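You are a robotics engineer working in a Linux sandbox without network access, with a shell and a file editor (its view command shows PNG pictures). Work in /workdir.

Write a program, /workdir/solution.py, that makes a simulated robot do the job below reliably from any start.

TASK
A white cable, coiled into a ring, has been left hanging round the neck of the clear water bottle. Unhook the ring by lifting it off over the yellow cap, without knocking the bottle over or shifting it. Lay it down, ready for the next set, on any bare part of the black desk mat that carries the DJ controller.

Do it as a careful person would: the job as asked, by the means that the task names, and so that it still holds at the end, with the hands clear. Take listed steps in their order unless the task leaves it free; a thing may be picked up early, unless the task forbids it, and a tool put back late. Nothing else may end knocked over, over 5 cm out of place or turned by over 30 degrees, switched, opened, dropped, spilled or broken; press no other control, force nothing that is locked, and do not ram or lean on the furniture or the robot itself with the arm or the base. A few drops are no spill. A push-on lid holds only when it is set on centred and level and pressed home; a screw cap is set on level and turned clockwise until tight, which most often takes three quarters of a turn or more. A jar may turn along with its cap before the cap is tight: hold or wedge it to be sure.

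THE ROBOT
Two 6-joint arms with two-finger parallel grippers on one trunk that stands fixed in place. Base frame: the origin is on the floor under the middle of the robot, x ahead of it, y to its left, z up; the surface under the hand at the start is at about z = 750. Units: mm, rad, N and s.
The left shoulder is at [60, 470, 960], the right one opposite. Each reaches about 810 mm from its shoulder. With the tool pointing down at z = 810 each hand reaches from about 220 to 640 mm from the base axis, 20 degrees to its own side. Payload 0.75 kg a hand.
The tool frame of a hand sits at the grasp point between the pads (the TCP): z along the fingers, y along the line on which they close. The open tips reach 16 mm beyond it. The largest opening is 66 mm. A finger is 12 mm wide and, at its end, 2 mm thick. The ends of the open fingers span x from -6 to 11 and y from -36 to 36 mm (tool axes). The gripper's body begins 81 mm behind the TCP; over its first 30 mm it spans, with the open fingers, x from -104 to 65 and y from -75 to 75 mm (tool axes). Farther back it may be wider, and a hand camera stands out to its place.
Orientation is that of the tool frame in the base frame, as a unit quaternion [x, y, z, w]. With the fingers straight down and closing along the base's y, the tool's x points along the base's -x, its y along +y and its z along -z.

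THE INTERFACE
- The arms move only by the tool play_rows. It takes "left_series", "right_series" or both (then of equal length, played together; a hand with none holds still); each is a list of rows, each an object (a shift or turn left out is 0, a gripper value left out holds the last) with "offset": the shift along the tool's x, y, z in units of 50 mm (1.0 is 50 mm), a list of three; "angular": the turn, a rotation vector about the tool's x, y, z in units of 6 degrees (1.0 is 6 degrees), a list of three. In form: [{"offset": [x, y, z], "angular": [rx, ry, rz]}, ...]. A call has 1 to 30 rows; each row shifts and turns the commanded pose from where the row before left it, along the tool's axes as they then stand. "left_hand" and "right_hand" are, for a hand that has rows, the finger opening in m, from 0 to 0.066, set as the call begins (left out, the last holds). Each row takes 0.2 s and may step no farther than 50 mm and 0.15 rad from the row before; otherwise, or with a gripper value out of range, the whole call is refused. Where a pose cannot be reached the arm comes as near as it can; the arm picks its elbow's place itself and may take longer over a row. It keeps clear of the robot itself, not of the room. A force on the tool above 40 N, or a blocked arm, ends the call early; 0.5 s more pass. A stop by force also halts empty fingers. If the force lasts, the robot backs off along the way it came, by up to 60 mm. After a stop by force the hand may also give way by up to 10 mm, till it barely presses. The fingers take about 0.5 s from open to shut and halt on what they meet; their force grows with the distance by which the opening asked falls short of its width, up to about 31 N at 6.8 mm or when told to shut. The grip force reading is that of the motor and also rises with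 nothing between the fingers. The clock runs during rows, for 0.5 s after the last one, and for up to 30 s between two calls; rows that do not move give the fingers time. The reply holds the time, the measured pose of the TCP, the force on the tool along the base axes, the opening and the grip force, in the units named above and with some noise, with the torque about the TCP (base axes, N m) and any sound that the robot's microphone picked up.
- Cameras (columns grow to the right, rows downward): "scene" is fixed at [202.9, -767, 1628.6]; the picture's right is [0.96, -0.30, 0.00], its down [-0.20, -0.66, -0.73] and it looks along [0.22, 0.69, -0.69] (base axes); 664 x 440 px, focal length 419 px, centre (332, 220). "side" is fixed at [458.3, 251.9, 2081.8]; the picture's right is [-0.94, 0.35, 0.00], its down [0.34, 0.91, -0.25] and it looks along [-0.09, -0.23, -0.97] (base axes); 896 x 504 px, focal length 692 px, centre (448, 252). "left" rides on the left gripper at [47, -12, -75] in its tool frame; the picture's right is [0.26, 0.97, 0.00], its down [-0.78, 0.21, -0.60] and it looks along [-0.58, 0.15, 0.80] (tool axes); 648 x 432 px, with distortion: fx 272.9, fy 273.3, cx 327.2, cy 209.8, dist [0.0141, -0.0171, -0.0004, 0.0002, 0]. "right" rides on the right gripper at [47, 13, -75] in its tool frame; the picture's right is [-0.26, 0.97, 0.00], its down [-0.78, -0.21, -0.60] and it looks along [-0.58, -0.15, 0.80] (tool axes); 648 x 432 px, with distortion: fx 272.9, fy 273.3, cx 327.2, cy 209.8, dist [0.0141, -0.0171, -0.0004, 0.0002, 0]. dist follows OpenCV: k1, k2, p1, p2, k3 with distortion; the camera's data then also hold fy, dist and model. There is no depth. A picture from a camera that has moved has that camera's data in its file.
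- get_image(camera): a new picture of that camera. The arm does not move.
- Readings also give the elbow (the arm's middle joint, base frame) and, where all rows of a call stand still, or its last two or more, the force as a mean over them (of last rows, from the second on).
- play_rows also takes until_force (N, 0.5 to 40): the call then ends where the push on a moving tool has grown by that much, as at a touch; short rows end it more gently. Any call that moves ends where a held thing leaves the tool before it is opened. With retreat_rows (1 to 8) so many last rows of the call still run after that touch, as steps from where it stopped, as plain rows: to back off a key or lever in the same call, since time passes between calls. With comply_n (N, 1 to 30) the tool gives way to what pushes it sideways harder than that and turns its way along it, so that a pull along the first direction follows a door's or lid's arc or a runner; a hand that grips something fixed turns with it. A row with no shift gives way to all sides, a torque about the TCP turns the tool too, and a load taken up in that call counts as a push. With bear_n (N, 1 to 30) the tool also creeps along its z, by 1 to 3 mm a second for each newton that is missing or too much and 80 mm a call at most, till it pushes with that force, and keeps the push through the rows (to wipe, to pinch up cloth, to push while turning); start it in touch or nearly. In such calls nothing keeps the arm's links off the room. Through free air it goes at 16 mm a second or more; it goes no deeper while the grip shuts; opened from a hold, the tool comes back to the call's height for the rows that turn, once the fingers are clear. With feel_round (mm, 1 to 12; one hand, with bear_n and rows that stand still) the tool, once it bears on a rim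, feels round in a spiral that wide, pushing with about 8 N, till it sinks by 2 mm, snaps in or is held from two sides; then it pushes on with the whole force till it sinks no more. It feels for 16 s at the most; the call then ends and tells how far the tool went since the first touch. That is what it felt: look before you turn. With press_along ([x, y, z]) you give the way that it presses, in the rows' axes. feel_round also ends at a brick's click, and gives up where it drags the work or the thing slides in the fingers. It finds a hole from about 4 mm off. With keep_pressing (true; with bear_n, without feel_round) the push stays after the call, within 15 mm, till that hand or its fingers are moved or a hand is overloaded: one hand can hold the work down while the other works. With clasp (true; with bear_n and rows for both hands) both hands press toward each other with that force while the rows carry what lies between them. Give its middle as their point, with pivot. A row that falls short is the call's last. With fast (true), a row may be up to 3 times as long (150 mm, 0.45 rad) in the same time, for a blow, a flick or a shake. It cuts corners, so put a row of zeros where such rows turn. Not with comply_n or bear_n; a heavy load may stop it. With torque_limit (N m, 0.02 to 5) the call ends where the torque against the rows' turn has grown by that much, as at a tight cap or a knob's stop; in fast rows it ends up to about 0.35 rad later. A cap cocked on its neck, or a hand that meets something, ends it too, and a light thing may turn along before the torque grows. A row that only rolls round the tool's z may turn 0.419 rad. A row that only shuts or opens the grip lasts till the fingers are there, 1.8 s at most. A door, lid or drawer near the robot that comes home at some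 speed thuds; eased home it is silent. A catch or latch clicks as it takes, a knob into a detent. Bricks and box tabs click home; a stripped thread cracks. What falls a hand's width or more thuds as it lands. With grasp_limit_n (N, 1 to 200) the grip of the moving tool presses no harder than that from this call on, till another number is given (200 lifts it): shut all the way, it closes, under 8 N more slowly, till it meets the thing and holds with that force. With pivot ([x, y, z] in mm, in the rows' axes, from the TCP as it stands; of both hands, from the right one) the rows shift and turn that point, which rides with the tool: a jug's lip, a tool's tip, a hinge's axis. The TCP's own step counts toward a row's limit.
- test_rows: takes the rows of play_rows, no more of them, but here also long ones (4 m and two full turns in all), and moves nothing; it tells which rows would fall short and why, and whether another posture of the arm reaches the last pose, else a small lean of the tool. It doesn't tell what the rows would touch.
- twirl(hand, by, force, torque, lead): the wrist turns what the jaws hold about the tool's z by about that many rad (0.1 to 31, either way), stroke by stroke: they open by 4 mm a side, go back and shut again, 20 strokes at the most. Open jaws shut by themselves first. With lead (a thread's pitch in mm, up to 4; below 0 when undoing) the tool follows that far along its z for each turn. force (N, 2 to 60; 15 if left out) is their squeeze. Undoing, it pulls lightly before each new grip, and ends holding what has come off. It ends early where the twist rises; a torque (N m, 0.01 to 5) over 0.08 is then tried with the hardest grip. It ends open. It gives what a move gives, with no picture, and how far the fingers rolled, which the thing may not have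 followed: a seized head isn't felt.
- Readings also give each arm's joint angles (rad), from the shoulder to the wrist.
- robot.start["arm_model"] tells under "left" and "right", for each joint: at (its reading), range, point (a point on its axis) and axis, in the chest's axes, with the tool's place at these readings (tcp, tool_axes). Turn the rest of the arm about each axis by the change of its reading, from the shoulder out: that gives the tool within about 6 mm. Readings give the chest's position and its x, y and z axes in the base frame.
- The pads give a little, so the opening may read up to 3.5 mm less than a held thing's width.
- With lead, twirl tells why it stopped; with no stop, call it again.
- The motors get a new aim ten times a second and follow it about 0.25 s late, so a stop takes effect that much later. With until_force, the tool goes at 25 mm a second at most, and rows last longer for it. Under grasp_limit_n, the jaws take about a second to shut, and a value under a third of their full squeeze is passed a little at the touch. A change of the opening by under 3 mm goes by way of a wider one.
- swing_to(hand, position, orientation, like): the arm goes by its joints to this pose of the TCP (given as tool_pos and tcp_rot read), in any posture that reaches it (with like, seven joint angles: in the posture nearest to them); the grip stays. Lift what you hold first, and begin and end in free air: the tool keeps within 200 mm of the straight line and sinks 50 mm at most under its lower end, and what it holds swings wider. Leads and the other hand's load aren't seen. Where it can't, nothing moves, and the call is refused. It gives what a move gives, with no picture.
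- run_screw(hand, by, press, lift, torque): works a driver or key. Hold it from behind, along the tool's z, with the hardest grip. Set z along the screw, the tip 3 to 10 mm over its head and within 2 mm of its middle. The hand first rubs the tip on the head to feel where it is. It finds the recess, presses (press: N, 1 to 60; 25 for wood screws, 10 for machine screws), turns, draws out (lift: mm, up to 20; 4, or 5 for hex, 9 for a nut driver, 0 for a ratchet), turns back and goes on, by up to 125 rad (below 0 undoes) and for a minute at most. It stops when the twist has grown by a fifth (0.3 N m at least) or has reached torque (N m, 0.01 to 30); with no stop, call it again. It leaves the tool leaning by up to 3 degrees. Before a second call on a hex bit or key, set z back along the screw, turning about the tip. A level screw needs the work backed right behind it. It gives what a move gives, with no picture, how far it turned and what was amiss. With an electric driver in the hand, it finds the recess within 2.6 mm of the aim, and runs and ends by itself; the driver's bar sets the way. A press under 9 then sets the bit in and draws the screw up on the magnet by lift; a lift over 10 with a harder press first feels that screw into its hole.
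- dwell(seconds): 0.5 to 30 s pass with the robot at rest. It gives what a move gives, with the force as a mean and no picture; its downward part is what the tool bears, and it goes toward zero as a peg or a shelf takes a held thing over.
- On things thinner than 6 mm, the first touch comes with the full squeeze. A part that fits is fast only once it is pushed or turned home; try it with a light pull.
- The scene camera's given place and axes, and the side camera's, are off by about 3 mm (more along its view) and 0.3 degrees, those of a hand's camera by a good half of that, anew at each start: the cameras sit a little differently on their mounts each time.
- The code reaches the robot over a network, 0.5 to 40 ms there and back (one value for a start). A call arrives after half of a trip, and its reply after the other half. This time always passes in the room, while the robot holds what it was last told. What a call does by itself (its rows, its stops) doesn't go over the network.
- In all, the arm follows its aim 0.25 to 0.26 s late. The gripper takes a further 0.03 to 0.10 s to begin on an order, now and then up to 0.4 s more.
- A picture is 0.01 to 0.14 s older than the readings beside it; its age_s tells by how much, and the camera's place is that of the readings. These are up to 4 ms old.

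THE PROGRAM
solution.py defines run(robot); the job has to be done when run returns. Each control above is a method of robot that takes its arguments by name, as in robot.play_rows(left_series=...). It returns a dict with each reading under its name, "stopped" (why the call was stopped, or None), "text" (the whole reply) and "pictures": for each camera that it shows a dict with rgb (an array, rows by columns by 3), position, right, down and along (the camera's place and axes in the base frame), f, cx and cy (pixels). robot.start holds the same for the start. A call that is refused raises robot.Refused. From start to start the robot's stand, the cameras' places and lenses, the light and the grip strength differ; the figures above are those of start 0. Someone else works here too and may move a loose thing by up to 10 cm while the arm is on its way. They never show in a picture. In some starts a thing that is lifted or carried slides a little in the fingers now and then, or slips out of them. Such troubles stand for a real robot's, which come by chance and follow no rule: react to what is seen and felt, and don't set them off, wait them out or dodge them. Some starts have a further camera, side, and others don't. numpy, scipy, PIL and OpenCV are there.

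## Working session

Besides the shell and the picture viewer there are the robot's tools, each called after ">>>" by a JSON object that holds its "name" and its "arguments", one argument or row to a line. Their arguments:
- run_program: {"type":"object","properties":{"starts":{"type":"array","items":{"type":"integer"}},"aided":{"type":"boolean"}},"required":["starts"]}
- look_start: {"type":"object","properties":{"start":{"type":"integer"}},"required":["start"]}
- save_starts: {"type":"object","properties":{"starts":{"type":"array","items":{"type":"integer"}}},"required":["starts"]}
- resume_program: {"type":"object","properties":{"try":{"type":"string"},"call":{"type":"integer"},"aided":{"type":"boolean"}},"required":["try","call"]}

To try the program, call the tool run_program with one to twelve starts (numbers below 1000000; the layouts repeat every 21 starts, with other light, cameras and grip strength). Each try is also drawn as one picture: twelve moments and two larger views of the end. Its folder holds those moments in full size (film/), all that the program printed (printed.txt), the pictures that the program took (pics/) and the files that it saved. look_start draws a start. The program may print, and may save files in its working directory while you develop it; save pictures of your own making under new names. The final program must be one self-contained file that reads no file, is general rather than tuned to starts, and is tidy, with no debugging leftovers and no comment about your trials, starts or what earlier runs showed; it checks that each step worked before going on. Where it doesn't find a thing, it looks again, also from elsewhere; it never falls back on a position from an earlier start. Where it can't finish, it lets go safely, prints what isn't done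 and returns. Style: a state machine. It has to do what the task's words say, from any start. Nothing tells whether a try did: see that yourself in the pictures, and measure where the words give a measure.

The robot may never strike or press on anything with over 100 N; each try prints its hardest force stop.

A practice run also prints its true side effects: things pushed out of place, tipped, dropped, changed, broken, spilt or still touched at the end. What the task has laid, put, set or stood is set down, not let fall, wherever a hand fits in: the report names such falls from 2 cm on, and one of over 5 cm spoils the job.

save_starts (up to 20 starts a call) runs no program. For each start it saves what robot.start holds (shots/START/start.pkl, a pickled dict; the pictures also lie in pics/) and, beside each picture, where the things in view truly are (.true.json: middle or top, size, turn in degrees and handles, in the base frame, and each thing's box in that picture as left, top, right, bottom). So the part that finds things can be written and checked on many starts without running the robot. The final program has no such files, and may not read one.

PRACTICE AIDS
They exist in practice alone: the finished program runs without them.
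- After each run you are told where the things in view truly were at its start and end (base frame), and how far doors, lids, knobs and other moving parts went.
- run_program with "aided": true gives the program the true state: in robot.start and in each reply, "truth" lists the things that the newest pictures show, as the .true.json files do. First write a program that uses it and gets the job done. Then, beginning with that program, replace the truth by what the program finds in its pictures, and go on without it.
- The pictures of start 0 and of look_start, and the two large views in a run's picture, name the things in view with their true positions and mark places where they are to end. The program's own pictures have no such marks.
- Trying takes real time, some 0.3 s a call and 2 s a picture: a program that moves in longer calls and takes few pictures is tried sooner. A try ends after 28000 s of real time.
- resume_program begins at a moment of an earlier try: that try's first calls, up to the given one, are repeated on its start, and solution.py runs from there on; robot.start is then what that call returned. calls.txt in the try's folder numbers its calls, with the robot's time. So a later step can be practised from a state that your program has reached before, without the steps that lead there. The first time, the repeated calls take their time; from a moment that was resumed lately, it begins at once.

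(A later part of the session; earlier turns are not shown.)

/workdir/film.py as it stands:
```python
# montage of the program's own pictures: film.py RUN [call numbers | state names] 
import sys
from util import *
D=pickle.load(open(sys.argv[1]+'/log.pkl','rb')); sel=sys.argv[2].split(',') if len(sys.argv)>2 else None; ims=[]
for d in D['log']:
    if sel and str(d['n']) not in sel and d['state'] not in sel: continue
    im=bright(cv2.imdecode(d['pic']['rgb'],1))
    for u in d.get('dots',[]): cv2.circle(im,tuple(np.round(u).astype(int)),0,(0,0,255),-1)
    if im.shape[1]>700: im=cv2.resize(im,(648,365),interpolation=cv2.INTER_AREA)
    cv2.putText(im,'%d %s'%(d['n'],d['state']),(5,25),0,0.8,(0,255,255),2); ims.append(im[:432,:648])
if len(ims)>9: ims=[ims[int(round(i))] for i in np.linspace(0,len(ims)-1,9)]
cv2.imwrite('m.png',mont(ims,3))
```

>>> {"name": "run_program", "arguments": {
  "starts": [0,1],
  "aided": true
}}

```text
start 0: the program ran to its end; ended at 70 s after 66 calls; force stops 0; side effects: none; picture: runs/006_start0/film.png
truly, at the start (base frame, mm): coiled cable middle [443.0, 200.0, 906.0], turned 1.0 degrees; desk mat middle [414.0, -187.0, 751.0], turned -90.0 degrees; crossfader middle [281.0, -171.0, 792.0], slid to 0.8 (shut 0.0, open 42.0); left beat key middle [284.0, -134.0, 787.0], slid to -0.0 (shut 0.0, open 2.0); left cue key middle [284.0, -108.0, 787.0], slid to -0.0 (shut 0.0, open 2.0); left play key middle [285.0, -82.0, 787.0], slid to -0.0 (shut 0.0, open 2.0); left deck third pad middle [318.0, -119.0, 787.0], slid to -0.0 (shut 0.0, open 2.0); left deck fourth pad middle [318.0, -138.0, 787.0], slid to -0.0 (shut 0.0, open 2.0); left pad mode key middle [303.0, -80.0, 787.0], slid to -0.0 (shut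 0.0, open 2.0); left deck second pad middle [318.0, -99.0, 787.0], slid to -0.0 (shut 0.0, open 2.0); left tempo fader middle [302.0, -58.0, 791.0], slid to 18.0 (shut 0.0, open 36.0); left channel fader middle [335.0, -167.0, 792.0], slid to 36.0 (shut 0.0, open 36.0); left deck first pad middle [319.0, -80.0, 787.0], slid to -0.0 (shut 0.0, open 2.0); main level knob middle [333.0, -192.0, 793.0], turned to 50.0 degrees (shut -140.0, open 140.0); left filter knob middle [355.0, -166.0, 794.0], turned to -0.0 degrees (shut -140.0, open 140.0); left jog wheel middle [379.0, -102.0, 793.0], turned to -0.0 degrees (shut 0.0, open 360.0)
truly, at the end (base frame, mm): coiled cable middle [343.0, 25.0, 760.0], turned 2.0 degrees; desk mat middle [415.0, -187.0, 751.0], turned -90.0 degrees; lid middle [420.0, 200.0, 960.0], turned -90.0 degrees; water bottle middle [420.0, 200.0, 856.0], turned -90.0 degrees; speaker power key middle [349.0, -676.0, 817.0], slid to -0.0 (shut 0.0, open 2.0); speaker pairing key middle [358.0, -663.0, 817.0], slid to -0.0 (shut 0.0, open 2.0); speaker volume up key middle [368.0, -651.0, 817.0], slid to -0.0 (shut 0.0, open 2.0); eighth sample pad middle [235.0, -606.0, 774.0], slid to -0.0 (shut 0.0, open 2.0); speaker volume down key middle [377.0, -638.0, 817.0], slid to -0.0 (shut 0.0, open 2.0); pad controller tap key middle [224.0, -634.0, 773.0], slid to -0.0 (shut 0.0, open 2.0); pad controller shift key middle [210.0, -624.0, 773.0], slid to -0.0 (shut 0.0, open 2.0); pad controller mute key middle [237.0, -644.0, 773.0], slid to -0.0 (shut 0.0, open 2.0); fourth sample pad middle [260.0, -625.0, 774.0], slid to -0.0 (shut 0.0, open 2.0); loop length knob middle [269.0, -669.0, 779.0], turned to 0.0 degrees (shut -140.0, open 140.0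); pad controller stop key middle [250.0, -654.0, 773.0], slid to -0.0 (shut 0.0, open 2.0); seventh sample pad middle [255.0, -580.0, 774.0], slid to -0.0 (shut 0.0, open 2.0)
truly, parts that move: crossfader slides from 0 (shut) to 42 (open) mm: 0.8 at the start, 0.8 to 0.8 on the way, 0.8 at the end; left beat key slides from 0 (shut) to 2 (open) mm: -0 at the start, -0 to -0 on the way, -0 at the end; left cue key slides from 0 (shut) to 2 (open) mm: -0 at the start, -0 to -0 on the way, -0 at the end; left play key slides from 0 (shut) to 2 (open) mm: -0 at the start, -0 to -0 on the way, -0 at the end; left deck third pad slides from 0 (shut) to 2 (open) mm: -0 at the start, -0 to -0 on the way, -0 at the end; left deck fourth pad slides from 0 (shut) to 2 (open) mm: -0 at the start, -0 to -0 on the way, -0 at the end; left pad mode key slides from 0 (shut) to 2 (open) mm: -0 at the start, -0 to -0 on the way, -0 at the end; left deck second pad slides from 0 (shut) to 2 (open) mm: -0 at the start, -0 to -0 on the way, -0 at the end
The ring lies on the mat.

start 1: the program ran to its end; ended at 74 s after 60 calls; force stops 0; side effects: none; picture: runs/006_start1/film.png
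truly, at the start (base frame, mm): coiled cable middle [393.0, 100.0, 906.0], turned 1.0 degrees; desk mat middle [364.0, -287.0, 751.0], turned -90.0 degrees; lid middle [370.0, 100.0, 960.0], turned -90.0 degrees; water bottle middle [370.0, 100.0, 856.0], turned -90.0 degrees; left treble knob middle [350.0, -267.0, 794.0], turned to -0.0 degrees (shut -140.0, open 140.0); left bass knob middle [328.0, -266.0, 794.0], turned to -0.0 degrees (shut -140.0, open 140.0); left gain knob middle [373.0, -267.0, 794.0], turned to 40.0 degrees (shut -140.0, open 140.0); left filter knob middle [305.0, -266.0, 794.0], turned to -0.0 degrees (shut -140.0, open 140.0); left jog wheel middle [329.0, -202.0, 793.0], turned to -0.0 degrees (shut 0.0, open 360.0); browse knob middle [368.0, -293.0, 794.0], turned to -0.0 degrees (shut 0.0, open 360.0); headphone level knob middle [326.0, -292.0, 793.0], turned to -0.0 degrees (shut -140.0, open 140.0); left tempo fader middle [252.0, -158.0, 791.0], slid to 18.0 (shut 0.0, open 36.0); left channel fader middle [285.0, -267.0, 792.0], slid to 36.0 (shut 0.0, open 36.0); right treble knob middle [350.0, -319.0, 794.0], turned to -0.0 degrees (shut -140.0, open 140.0); left load key middle [347.0, -286.0, 787.0], slid to -0.0 (shut 0.0, open 2.0); right bass knob middle [327.0, -318.0, 794.0], turned to -0.0 degrees (shut -140.0, open 140.0)
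truly, at the end (base frame, mm): coiled cable middle [275.0, -65.0, 760.0], turned -1.0 degrees; desk mat middle [365.0, -287.0, 751.0], turned -90.0 degrees; lid middle [370.0, 100.0, 960.0], turned -90.0 degrees; water bottle middle [370.0, 100.0, 856.0], turned -90.0 degrees; slim mixer right fader middle [263.0, -536.0, 792.0], slid to 4.1 (shut 0.0, open 42.0); slim mixer crossfader middle [239.0, -524.0, 792.0], slid to 36.0 (shut 0.0, open 36.0); fifth sample pad middle [245.0, -629.0, 774.0], slid to -0.0 (shut 0.0, open 2.0); fourth bank key middle [255.0, -600.0, 773.0], slid to -0.0 (shut 0.0, open 2.0); speaker volume down key middle [327.0, -738.0, 817.0], slid to -0.0 (shut 0.0, open 2.0); sixth sample pad middle [225.0, -655.0, 774.0], slid to -0.0 (shut 0.0, open 2.0); third bank key middle [269.0, -610.0, 773.0], slid to -0.0 (shut 0.0, open 2.0); first sample pad middle [269.0, -647.0, 774.0], slid to -0.0 (shut 0.0, open 2.0); second bank key middle [282.0, -620.0, 774.0], slid to -0.0 (shut 0.0, open 2.0); speaker volume up key middle [318.0, -751.0, 817.0], slid to -0.0 (shut 0.0, open 2.0); second sample pad middle [249.0, -673.0, 774.0], slid to -0.0 (shut 0.0, open 2.0); first bank key middle [295.0, -630.0, 774.0], slid to -0.0 (shut 0.0, open 2.0)
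truly, parts that move: left treble knob turns from -140 (shut) to 140 (open) degrees: -0 at the start, -0 to -0 on the way, -0 at the end; left bass knob turns from -140 (shut) to 140 (open) degrees: -0 at the start, -0 to -0 on the way, -0 at the end; left gain knob turns from -140 (shut) to 140 (open) degrees: 40 at the start, 40 to 40 on the way, 40 at the end; left filter knob turns from -140 (shut) to 140 (open) degrees: -0 at the start, -0 to -0 on the way, -0 at the end; left jog wheel turns from 0 (shut) to 360 (open) degrees: -0 at the start, -0 to -0 on the way, -0 at the end; browse knob turns from 0 (shut) to 360 (open) degrees: -0 at the start, -0 to -0 on the way, -0 at the end; headphone level knob turns from -140 (shut) to 140 (open) degrees: -0 at the start, -0 to -0 on the way, -0 at the end; left tempo fader slides from 0 (shut) to 36 (open) mm: 18 at the start, 18 to 18 on the way, 18 at the end
The ring lies on the mat.
```

```bash
cd /workdir; cut -c1-235 runs/006_start0/trace.txt; python film.py runs/006_start0
```

```text
== survey call 0 t 0.0
  go 1 [ 230. -620. 1070.] miss [-3.  -0.5 -5. ] [ 1.1 -0.3  0. ] st 379/384 F 12 w 66.0 sag [0 0 0 0 0 0] fr [ 4 20 13  4  7  6]
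  go 2 [ 230.  620. 1070.] miss [-0.1 -3.5  0.4] [ 0.  -0.3  0.1] st 382/384 F 14 w 66.0 sag [0 0 0 0 0 0] fr [ 4 20 13  4  7  6]
  calib True [-0.7  0.4  0.8]
== find_bottle call 5 t 7.5
  go 7 [ 455.  200. 1031.] miss [  1.2  -1.4 -10. ] [ 1.4  0.1 -0.2] st 509/510 F 19 w 66.0 sag [0 0 0 0 0 0] fr [ 4 20 13  4  7  6]
  see 8 {'cap': 0.41, 'mat': 0.57} err [0.3 0.6 4.9] [ 2.1 -1.1 -2. ] cap [416.3 199.7 965.9] ring TRUE ([443.0, 200.0, 906.0], 1.0, 15) [420.0, 200.0, 960.0]
== find_ring call 8 t 19.1
  match 0.60 of 60
  see 9 {'cap': 0.41, 'ring': 0.54, 'mat': 0.58} err [ 0.4 -0.2  4.3] [ 2.3 -1.2 -2. ] cap [416.7 199.3 965.9] ring [421.5 198.7 913.8] [ 1.9 14.1  0.1] TRUE ([443.0, 200.0, 906.0], 1.0, 15) [420.0, 200.0, 960.0]
  match 0.54 of 60
  see 9 {'cap': 0.41, 'ring': 0.44, 'mat': 0.58} err [-1.  -0.7  5.1] [ 2.5 -1.8 -2. ] cap [415.9 199.  965.9] ring [420.2 198.6 913.1] [  2.4  16.2 179.8] TRUE ([443.0, 200.0, 906.0], 1.0, 15) [420.0, 200.0, 960.0]
== approach call 9 t 19.1
  go 10 [484.2 201.4 947. ] miss [ -0.5   3.2 -12. ] [ 1.3  0.6 -0.2] st 549/551 F 24 w 66.0 sag [0 0 0 0 0 0] fr [ 4 20 13  4  7  6]
  match 0.57 of 1
  see 12 {'cap': 0.4, 'ring': 0.47, 'mat': 0.36} err [-0.9  0.8 -2.1] [ 1.4 -1.2 -2.1] cap [416.9 199.5 966. ] ring [422.1 198.5 914.1] [ 1.6 15.7  3.2] TRUE ([443.0, 200.0, 906.0], 1.0, 15) [420.0, 200.0, 960.0]
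  go 13 [483.8 198.5 927.1] miss [ -0.1   2.5 -11.3] [1.6 0.7 0.4] st 557/557 F 26 w 55.9 sag [ -1 -10   0   8  -1  -5] fr [ 3 15 13  2  6  3]
  match 0.58 of 1
  see 14 {'cap': 0.35, 'ring': 0.45, 'mat': 0.45} err [ 0.2  0.4 -2.2] [ 1.4 -0.5 -2.2] cap [417.7 199.2 966. ] ring [422.4 198.3 913.6] [ 1.6 16.4  3.2] TRUE ([443.0, 200.0, 906.0], 1.0, 15) [420.0, 200.0, 960.0]
  go 15 [483.2 198.6 925.9] miss [ -1.2   2.2 -12.7] [ 1.3  1.  -0.2] st 555/556 F 29 w 55.9 sag [ -2 -20  -4  13   0  -5] fr [ 4 20 11  4  6  3]
  match 0.58 of 1
  see 16 {'cap': 0.38, 'ring': 0.44, 'mat': 0.46} err [ 0.4  0.  -2.4] [ 1.4 -0.3 -2.2] cap [418.  199.1 966. ] ring [422.5 198.3 913.3] [ 1.6 16.7  3.3] TRUE ([443.0, 200.0, 906.0], 1.0, 15) [420.0, 200.0, 960.0]
  go 17 [483.1 198.8 925.6] miss [ 0.1 -0.3 -1.7] [ 0.3  0.2 -0.2] st 557/556 F 9 w 55.9 sag [ -3 -24   0  15  -3  -5] fr [ 4 22  9  5  4  3]
  match 0.55 of 1
  see 18 {'cap': 0.35, 'ring': 0.43, 'mat': 0.48} err [ 0.8  0.  -2.8] [ 1.5 -0.2 -2.3] cap [418.3 199.  966.1] ring [422.6 198.2 913.3] [ 1.5 17.1  3.5] TRUE ([443.0, 200.0, 906.0], 1.0, 15) [420.0, 200.0, 960.0]
  go 19 [478.9 200.  900.9] miss [-1.2  1.2  0.4] [-0.   0.1  0. ] st 545/546 F 28 w 55.9 sag [ -3 -21  -4  14  -3  -5] fr [ 4 21  7  4  4  3]
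  match 0.53 of 1
  see 20 {'cap': 0.38, 'ring': 0.41, 'mat': 0.46} err [ 0.2 -0.4 -3. ] [ 1.5 -0.1 -2.5] cap [418.6 198.9 966.1] ring [422.7 198.1 912.9] [ 1.5 17.2  3.5] TRUE ([443.0, 200.0, 906.0], 1.0, 15) [420.0, 200.0, 960.0]
  go 21 [479.6 200.4 900.6] miss [-0.   1.7 -1.6] [-0.1  0.1  0.4] st 545/546 F 25 w 55.9 sag [ -3 -20  -9  14   1  -5] fr [ 4 21 10  4  6  3]
  match 0.54 of 1
  see 22 {'cap': 0.42, 'ring': 0.42, 'mat': 0.48} err [ 0.4 -0.3 -3.1] [ 1.5 -0.  -2.6] cap [418.8 198.7 966.1] ring [422.8 198.  912.8] [ 1.5 17.3  3.5] TRUE ([443.0, 200.0, 906.0], 1.0, 15) [420.0, 200.0, 960.0]
  go 23 [479.4 200.2 900.5] miss [-0.3 -0.4 -0.3] [-0.2 -0.2  0.2] st 545/546 F 25 w 55.9 sag [ -3 -18 -12  14   4  -5] fr [ 4 22 11  4  8  3]
  match 0.52 of 1
  see 24 {'cap': 0.39, 'ring': 0.4, 'mat': 0.49} err [ 0.7 -0.6 -3.1] [ 1.6 -0.  -2.6] cap [418.9 198.7 966.2] ring [422.8 198.  912.7] [ 1.5 17.4  3.6] TRUE ([443.0, 200.0, 906.0], 1.0, 15) [420.0, 200.0, 960.0]
  go 25 [479.1 200.3 900.4] miss [ 0.  -1.2 -0.3] [0.  0.1 0.1] st 547/546 F 20 w 55.9 sag [ -3 -21  -9  14   2  -7] fr [ 4 21 10  4  7  3]
  match 0.51 of 1
  see 26 {'cap': 0.4, 'ring': 0.4, 'mat': 0.51} err [ 0.8 -0.4 -3.2] [ 1.6 -0.  -2.7] cap [419.1 198.6 966.2] ring [422.7 197.9 912.7] [ 1.4 17.4  3.6] TRUE ([443.0, 200.0, 906.0], 1.0, 15) [420.0, 200.0, 960.0]
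  go 27 [478.8 200.  900.4] miss [-0.1 -1.2  0.9] [-0.3 -0.1 -0.4] st 546/546 F 28 w 55.9 sag [ -3 -20  -9  14   3  -4] fr [ 4 20  9  4  6  2]
  match 0.51 of 1
  see 28 {'cap': 0.37, 'ring': 0.4, 'mat': 0.5} err [ 0.9 -0.7 -3.2] [ 1.7 -0.  -2.7] cap [419.2 198.6 966.2] ring [422.7 197.9 912.6] [ 1.4 17.5  3.6] TRUE ([443.0, 200.0, 906.0], 1.0, 15) [420.0, 200.0, 960.0]
  go 29 [478.8 200.3 900.2] miss [-1.   2.1 -0.6] [0.1 0.3 0. ] st 545/546 F 3 w 55.9 sag [ -1 -19  -9  14   3  -3] fr [ 3 21  9  4  5  3]
  match 0.53 of 1
  see 30 {'cap': 0.39, 'ring': 0.41, 'mat': 0.48} err [ 0.7 -0.6 -3.2] [ 1.7 -0.1 -2.7] cap [419.3 198.5 966.2] ring [422.7 197.8 912.6] [ 1.4 17.5  3.6] TRUE ([443.0, 200.0, 906.0], 1.0, 15) [420.0, 200.0, 960.0]
== grasp call 30 t 34.8
  match 0.44 of 1
  see 33 {'cap': 0.4, 'ring': 0.38, 'mat': 0.44} err [ 0.7 -0.7 -3.3] [ 1.7 -0.  -2.7] cap [419.4 198.4 966.2] ring [423.5 198.4 913.1] [ 2.5 16.5  4. ] inhand [-57.3   1.5  -8.5] [ -0.6  -6.5 179.8] TRUE ([443.0, 201.0, 907.0], 3.0, 1
== lift call 33 t 37.7
  go 34 [476.  202.5 913.2] miss [-0.3 -1.1 -1.1] [-0.1  0.2 -0. ] st 549/548 F 10 w 33.1 sag [ -2 -20  -7  14   2  -3] fr [ 3 22  9  4  5  3]
  match 0.49 of 1
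  see 35 {'cap': 0.35, 'ring': 0.43, 'mat': 0.44} err [ 0.6 -0.7 -3.3] [ 1.7 -0.  -2.7] cap [419.4 198.4 966.2] ring [423.1 197.  928. ] [ 2.3 14.   2.8] inhand [-55.9   1.   -9.6] [ -0.6  -3.7 178.7] TRUE ([441.0, 199.0, 921.0], 3.0, 
  go 36 [473.  202.1 923. ] miss [ 0.3 -1.2 -0.2] [ 0.4 -0.3 -0. ] st 542/541 F 26 w 33.1 sag [ -4 -22  -5  18   2  -6] fr [ 2 22 10  3  5  2]
  match 0.38 of 1
  see 37 {'cap': 0.3, 'ring': 0.32, 'mat': 0.45} err [ 1.3 -0.6 -2.8] [ 1.8  0.2 -2.7] cap [419.3 198.4 966.2] ring [420.4 196.5 936.2] [ 2.1 11.4  1.5] inhand [-55.9   0.8  -9.2] [ -0.5  -4.1 177.4] TRUE ([438.0, 198.0, 930.0], 3.0, 1
  go 38 [473.  201.6 939.3] miss [-0.1  0.3  0.4] [-0.  -0.  -0.1] st 538/538 F 27 w 33.1 sag [ -4 -21  -6  18   2  -5] fr [ 2 22  9  2  5  3]
  match 0.41 of 1
  see 39 {'cap': 0.25, 'ring': 0.39, 'mat': 0.46} err [ 1.3 -0.7 -2.3] [ 2.   0.2 -2.7] cap [419.2 198.3 966.2] ring [419.1 196.5 951.7] [2.7 7.  4.5] inhand [-56.4   1.7 -10.1] [  -1.2   -2.8 -179.4] TRUE ([437.0, 199.0, 945.0], 3.0, 
  go 40 [473.9 202.4 956.6] miss [-0.9 -0.4 -1.2] [ 0.2  0.3 -0.1] st 535/535 F 19 w 33.1 sag [ -4 -23  -5  18   0  -5] fr [ 2 23 10  2  6  3]
  match 0.51 of 1
  see 41 {'cap': 0.31, 'ring': 0.45, 'mat': 0.46} err [ 1.3 -0.9 -2.7] [ 2.   0.1 -2.6] cap [419.3 198.4 966.2] ring [419.1 196.8 965.1] [3.  4.4 3.6] inhand [-56.    1.7 -10.7] [  -1.6   -2.5 -178.9] TRUE ([437.0, 199.0, 959.0], 3.0, 
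  go 42 [474.  202.5 972.6] miss [-1.1  0.5  2.3] [-0.1 -0.4 -0. ] st 531/532 F 25 w 33.1 sag [ -5 -17 -10  18   3  -6] fr [ 2 20  7  2  5  3]
  match 0.43 of 1
  see 43 {'cap': 0.4, 'ring': 0.44, 'mat': 0.45} err [ 0.4 -0.8 -3.2] [ 2.  -0.1 -2.3] cap [419.4 198.4 966.2] ring [417.4 198.2 980.4] [3.1 2.3 0.8] inhand [-56.    1.3 -10.2] [  -1.6   -3.4 -179.7] TRUE ([437.0, 200.0, 976.0], 2.0, 4
  go 44 [475.5 202.  990.8] miss [ 0.6 -1.1  0.8] [-0.2 -0.1 -0.1] st 534/533 F 7 w 33.1 sag [ -5 -18  -7  17   3  -5] fr [ 2 21  6  3  5  3]
  match 0.45 of 1
  see 45 {'cap': 0.2, 'ring': 0.46, 'mat': 0.34} err [ 0.8 -0.9 -2.6] [ 2.1 -0.1 -2.1] cap [419.3 198.5 966.2] ring [420.9 197.1 995.3] [ 2.   1.  -1.3] inhand [-55.7   0.8  -9.8] [ -0.3  -4.5 179.1] TRUE ([440.0, 198.0, 992.0], 2.0, 3
  go 46 [ 474.8  201.8 1006.2] miss [-0.5 -0.4 -1.3] [0.  0.5 0. ] st 539/538 F 9 w 33.1 sag [ -5 -21  -5  15  -1  -5] fr [ 2 22  5  4  3  4]
  match 0.52 of 1
  see 47 {'cap': 0.28, 'ring': 0.46, 'mat': 0.38} err [ 1.  -0.9 -2.6] [ 2.1 -0.2 -1.9] cap [419.2 198.5 966.2] ring [ 419.4  197.1 1007.9] [ 2.2  0.3 -0. ] inhand [-55.6   0.6  -9.8] [ -0.4  -4.5 178.8] TRUE ([438.0, 198.0, 1005.0], 2
== carry call 47 t 47.4
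  go 48 [376.9  28.2 836. ] miss [ 1.2  4.  -4.9] [0.7 0.3 0.2] st 538/561 F 5 w 33.1 sag [ -5 -21  -5  15  -1  -5] fr [ 2 22  5  4  3  4]
  match 0.76 of 1
  see 49 {'ring': 0.53, 'mat': 0.36} err [ 1.1 -1.3 -2.8] [ 2.1 -0.2 -2. ] cap [419.2 198.4 966.2] ring [322.3  26.5 833.1] [2.6 1.  1.1] inhand [-56.7   1.2  -9. ] [ -0.4  -5.3 179.2] TRUE ([342.0, 29.0, 829.0], 2.0, 1) None
== lay call 49 t 52.1
  go 50 [377.9  29.2 801.1] miss [ 2.3  3.6 -4.3] [ 0.7 -0.1  0.1] st 532/532 F 8 w 33.1 sag [ -3 -25  -5  19  -2  -5] fr [ 3 20  5  2  3  3]
  match 0.80 of 1
  see 51 {'ring': 0.54, 'mat': 0.34} err [ 1.1 -1.2 -2.7] [ 2.1 -0.2 -2. ] cap [419.2 198.5 966.2] ring [324.3  27.5 797.6] [2.5 0.1 0.9] inhand [-56.8   1.2  -8.8] [ -0.3  -5.4 179.4] TRUE ([344.0, 30.0, 794.0], 2.0, 2) None
  go 52 [378.   29.2 801. ] miss [ 1.3  1.5 -4.9] [0.3 0.1 0.3] st 531/531 F 23 w 33.1 sag [ -1 -30  -4  20   0  -7] fr [ 4 23  6  2  3  3]
  match 0.80 of 1
  see 53 {'ring': 0.54, 'mat': 0.35} err [ 1.1 -1.3 -2.8] [ 2.1 -0.2 -2. ] cap [419.3 198.5 966.2] ring [323.2  25.  796.8] [2.7 0.2 0.4] inhand [-56.9   1.2  -8.7] [ -0.3  -5.5 179.4] TRUE ([343.0, 28.0, 794.0], 2.0, 2) None
  go 54 [378.1  29.2 801. ] miss [-0.1 -0.3 -1. ] [ 0.1 -0.   0.2] st 531/531 F 25 w 33.1 sag [ -2 -32  -2  20   0  -7] fr [ 4 23  6  2  3  3]
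  match 0.77 of 1
  see 55 {'ring': 0.54, 'mat': 0.31} err [ 1.1 -1.3 -2.8] [ 2.1 -0.2 -2. ] cap [419.3 198.5 966.2] ring [321.9  23.  800.6] [2.7 0.1 0.1] inhand [-57.    1.3  -8.7] [ -0.4  -5.7 179.4] TRUE ([342.0, 26.0, 798.0], 2.0, 3) None
  go 56 [378.2  29.3 785.1] miss [-0.4  0.7 -2.7] [ 0.1 -0.  -0.3] st 529/530 F 8 w 33.1 sag [ -2 -33  -4  21   2  -5] fr [ 4 23  5  2  3  2]
  match 0.82 of 1
  see 57 {'ring': 0.52, 'mat': 0.27} err [ 1.1 -1.2 -2.7] [ 2.1 -0.2 -2. ] cap [419.3 198.5 966.2] ring [321.5  24.9 782.6] [ 2.1 -0.1  0.2] inhand [-57.    1.3  -8.6] [ -0.4  -5.6 179.5] TRUE ([342.0, 28.0, 780.0], 1.0, 3) None
  go 58 [378.2  29.2 779.9] miss [-1.4  0.5 -2. ] [0.2 0.3 0. ] st 529/530 F 14 w 33.1 sag [ -2 -33  -4  21   2  -5] fr [ 4 23  5  2  3  2]
  go 59 [378.2  29.2 774.9] miss [-0.8 -0.4  0.3] [-0.1  0.1  0.2] st 529/529 F 11 w 33.1 sag [ -2 -33  -4  21   2  -5] fr [ 4 23  5  2  3  2]
  go 60 [378.2  29.2 769.9] miss [-0.2 -0.1  1.5] [0.  0.  0.1] st 530/529 F 20 w 33.1 sag [ -2 -33  -4  21   2  -5] fr [ 4 23  5  2  3  2]
  go 61 [378.2  29.2 764.9] miss [ 0.7 -1.3  6.2] [-0.3 -0.3 -0. ] st 529/529 F 11 w 33.1 sag [ -2 -33  -4  21   2  -5] fr [ 4 23  5  2  3  2]
== release call 61 t 60.6
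  go 64 [378.9  27.9 836.1] miss [-1.5  0.9  0.8] [0.1 0.  0.2] st 533/535 F 9 w 55.9 sag [ -2 -30  -8  22   2  -8] fr [ 4 21  7  2  3  4]
== verify call 64 t 65.4
  match 0.86 of 1
  see 65 {'ring': 0.66, 'mat': 0.33} err [ 1.1  0.  -5.7] [ 1.8 -0.5 -2. ] cap [419.3 198.6 966.1] ring [321.4  23.  761. ] [2.8 0.6 4.7] TRUE ([343.0, 25.0, 760.0], 2.0, 0) None
  go 66 [ 353.2  198.6 1041.9] miss [-3.9 -1.1  7.4] [-0.9 -0.6 -0.5] st 453/533 F 16 w 55.9 sag [ -2 -30  -8  22   2  -8] fr [ 4 21  7  2  3  4]
END t 70.0 calls 66
```

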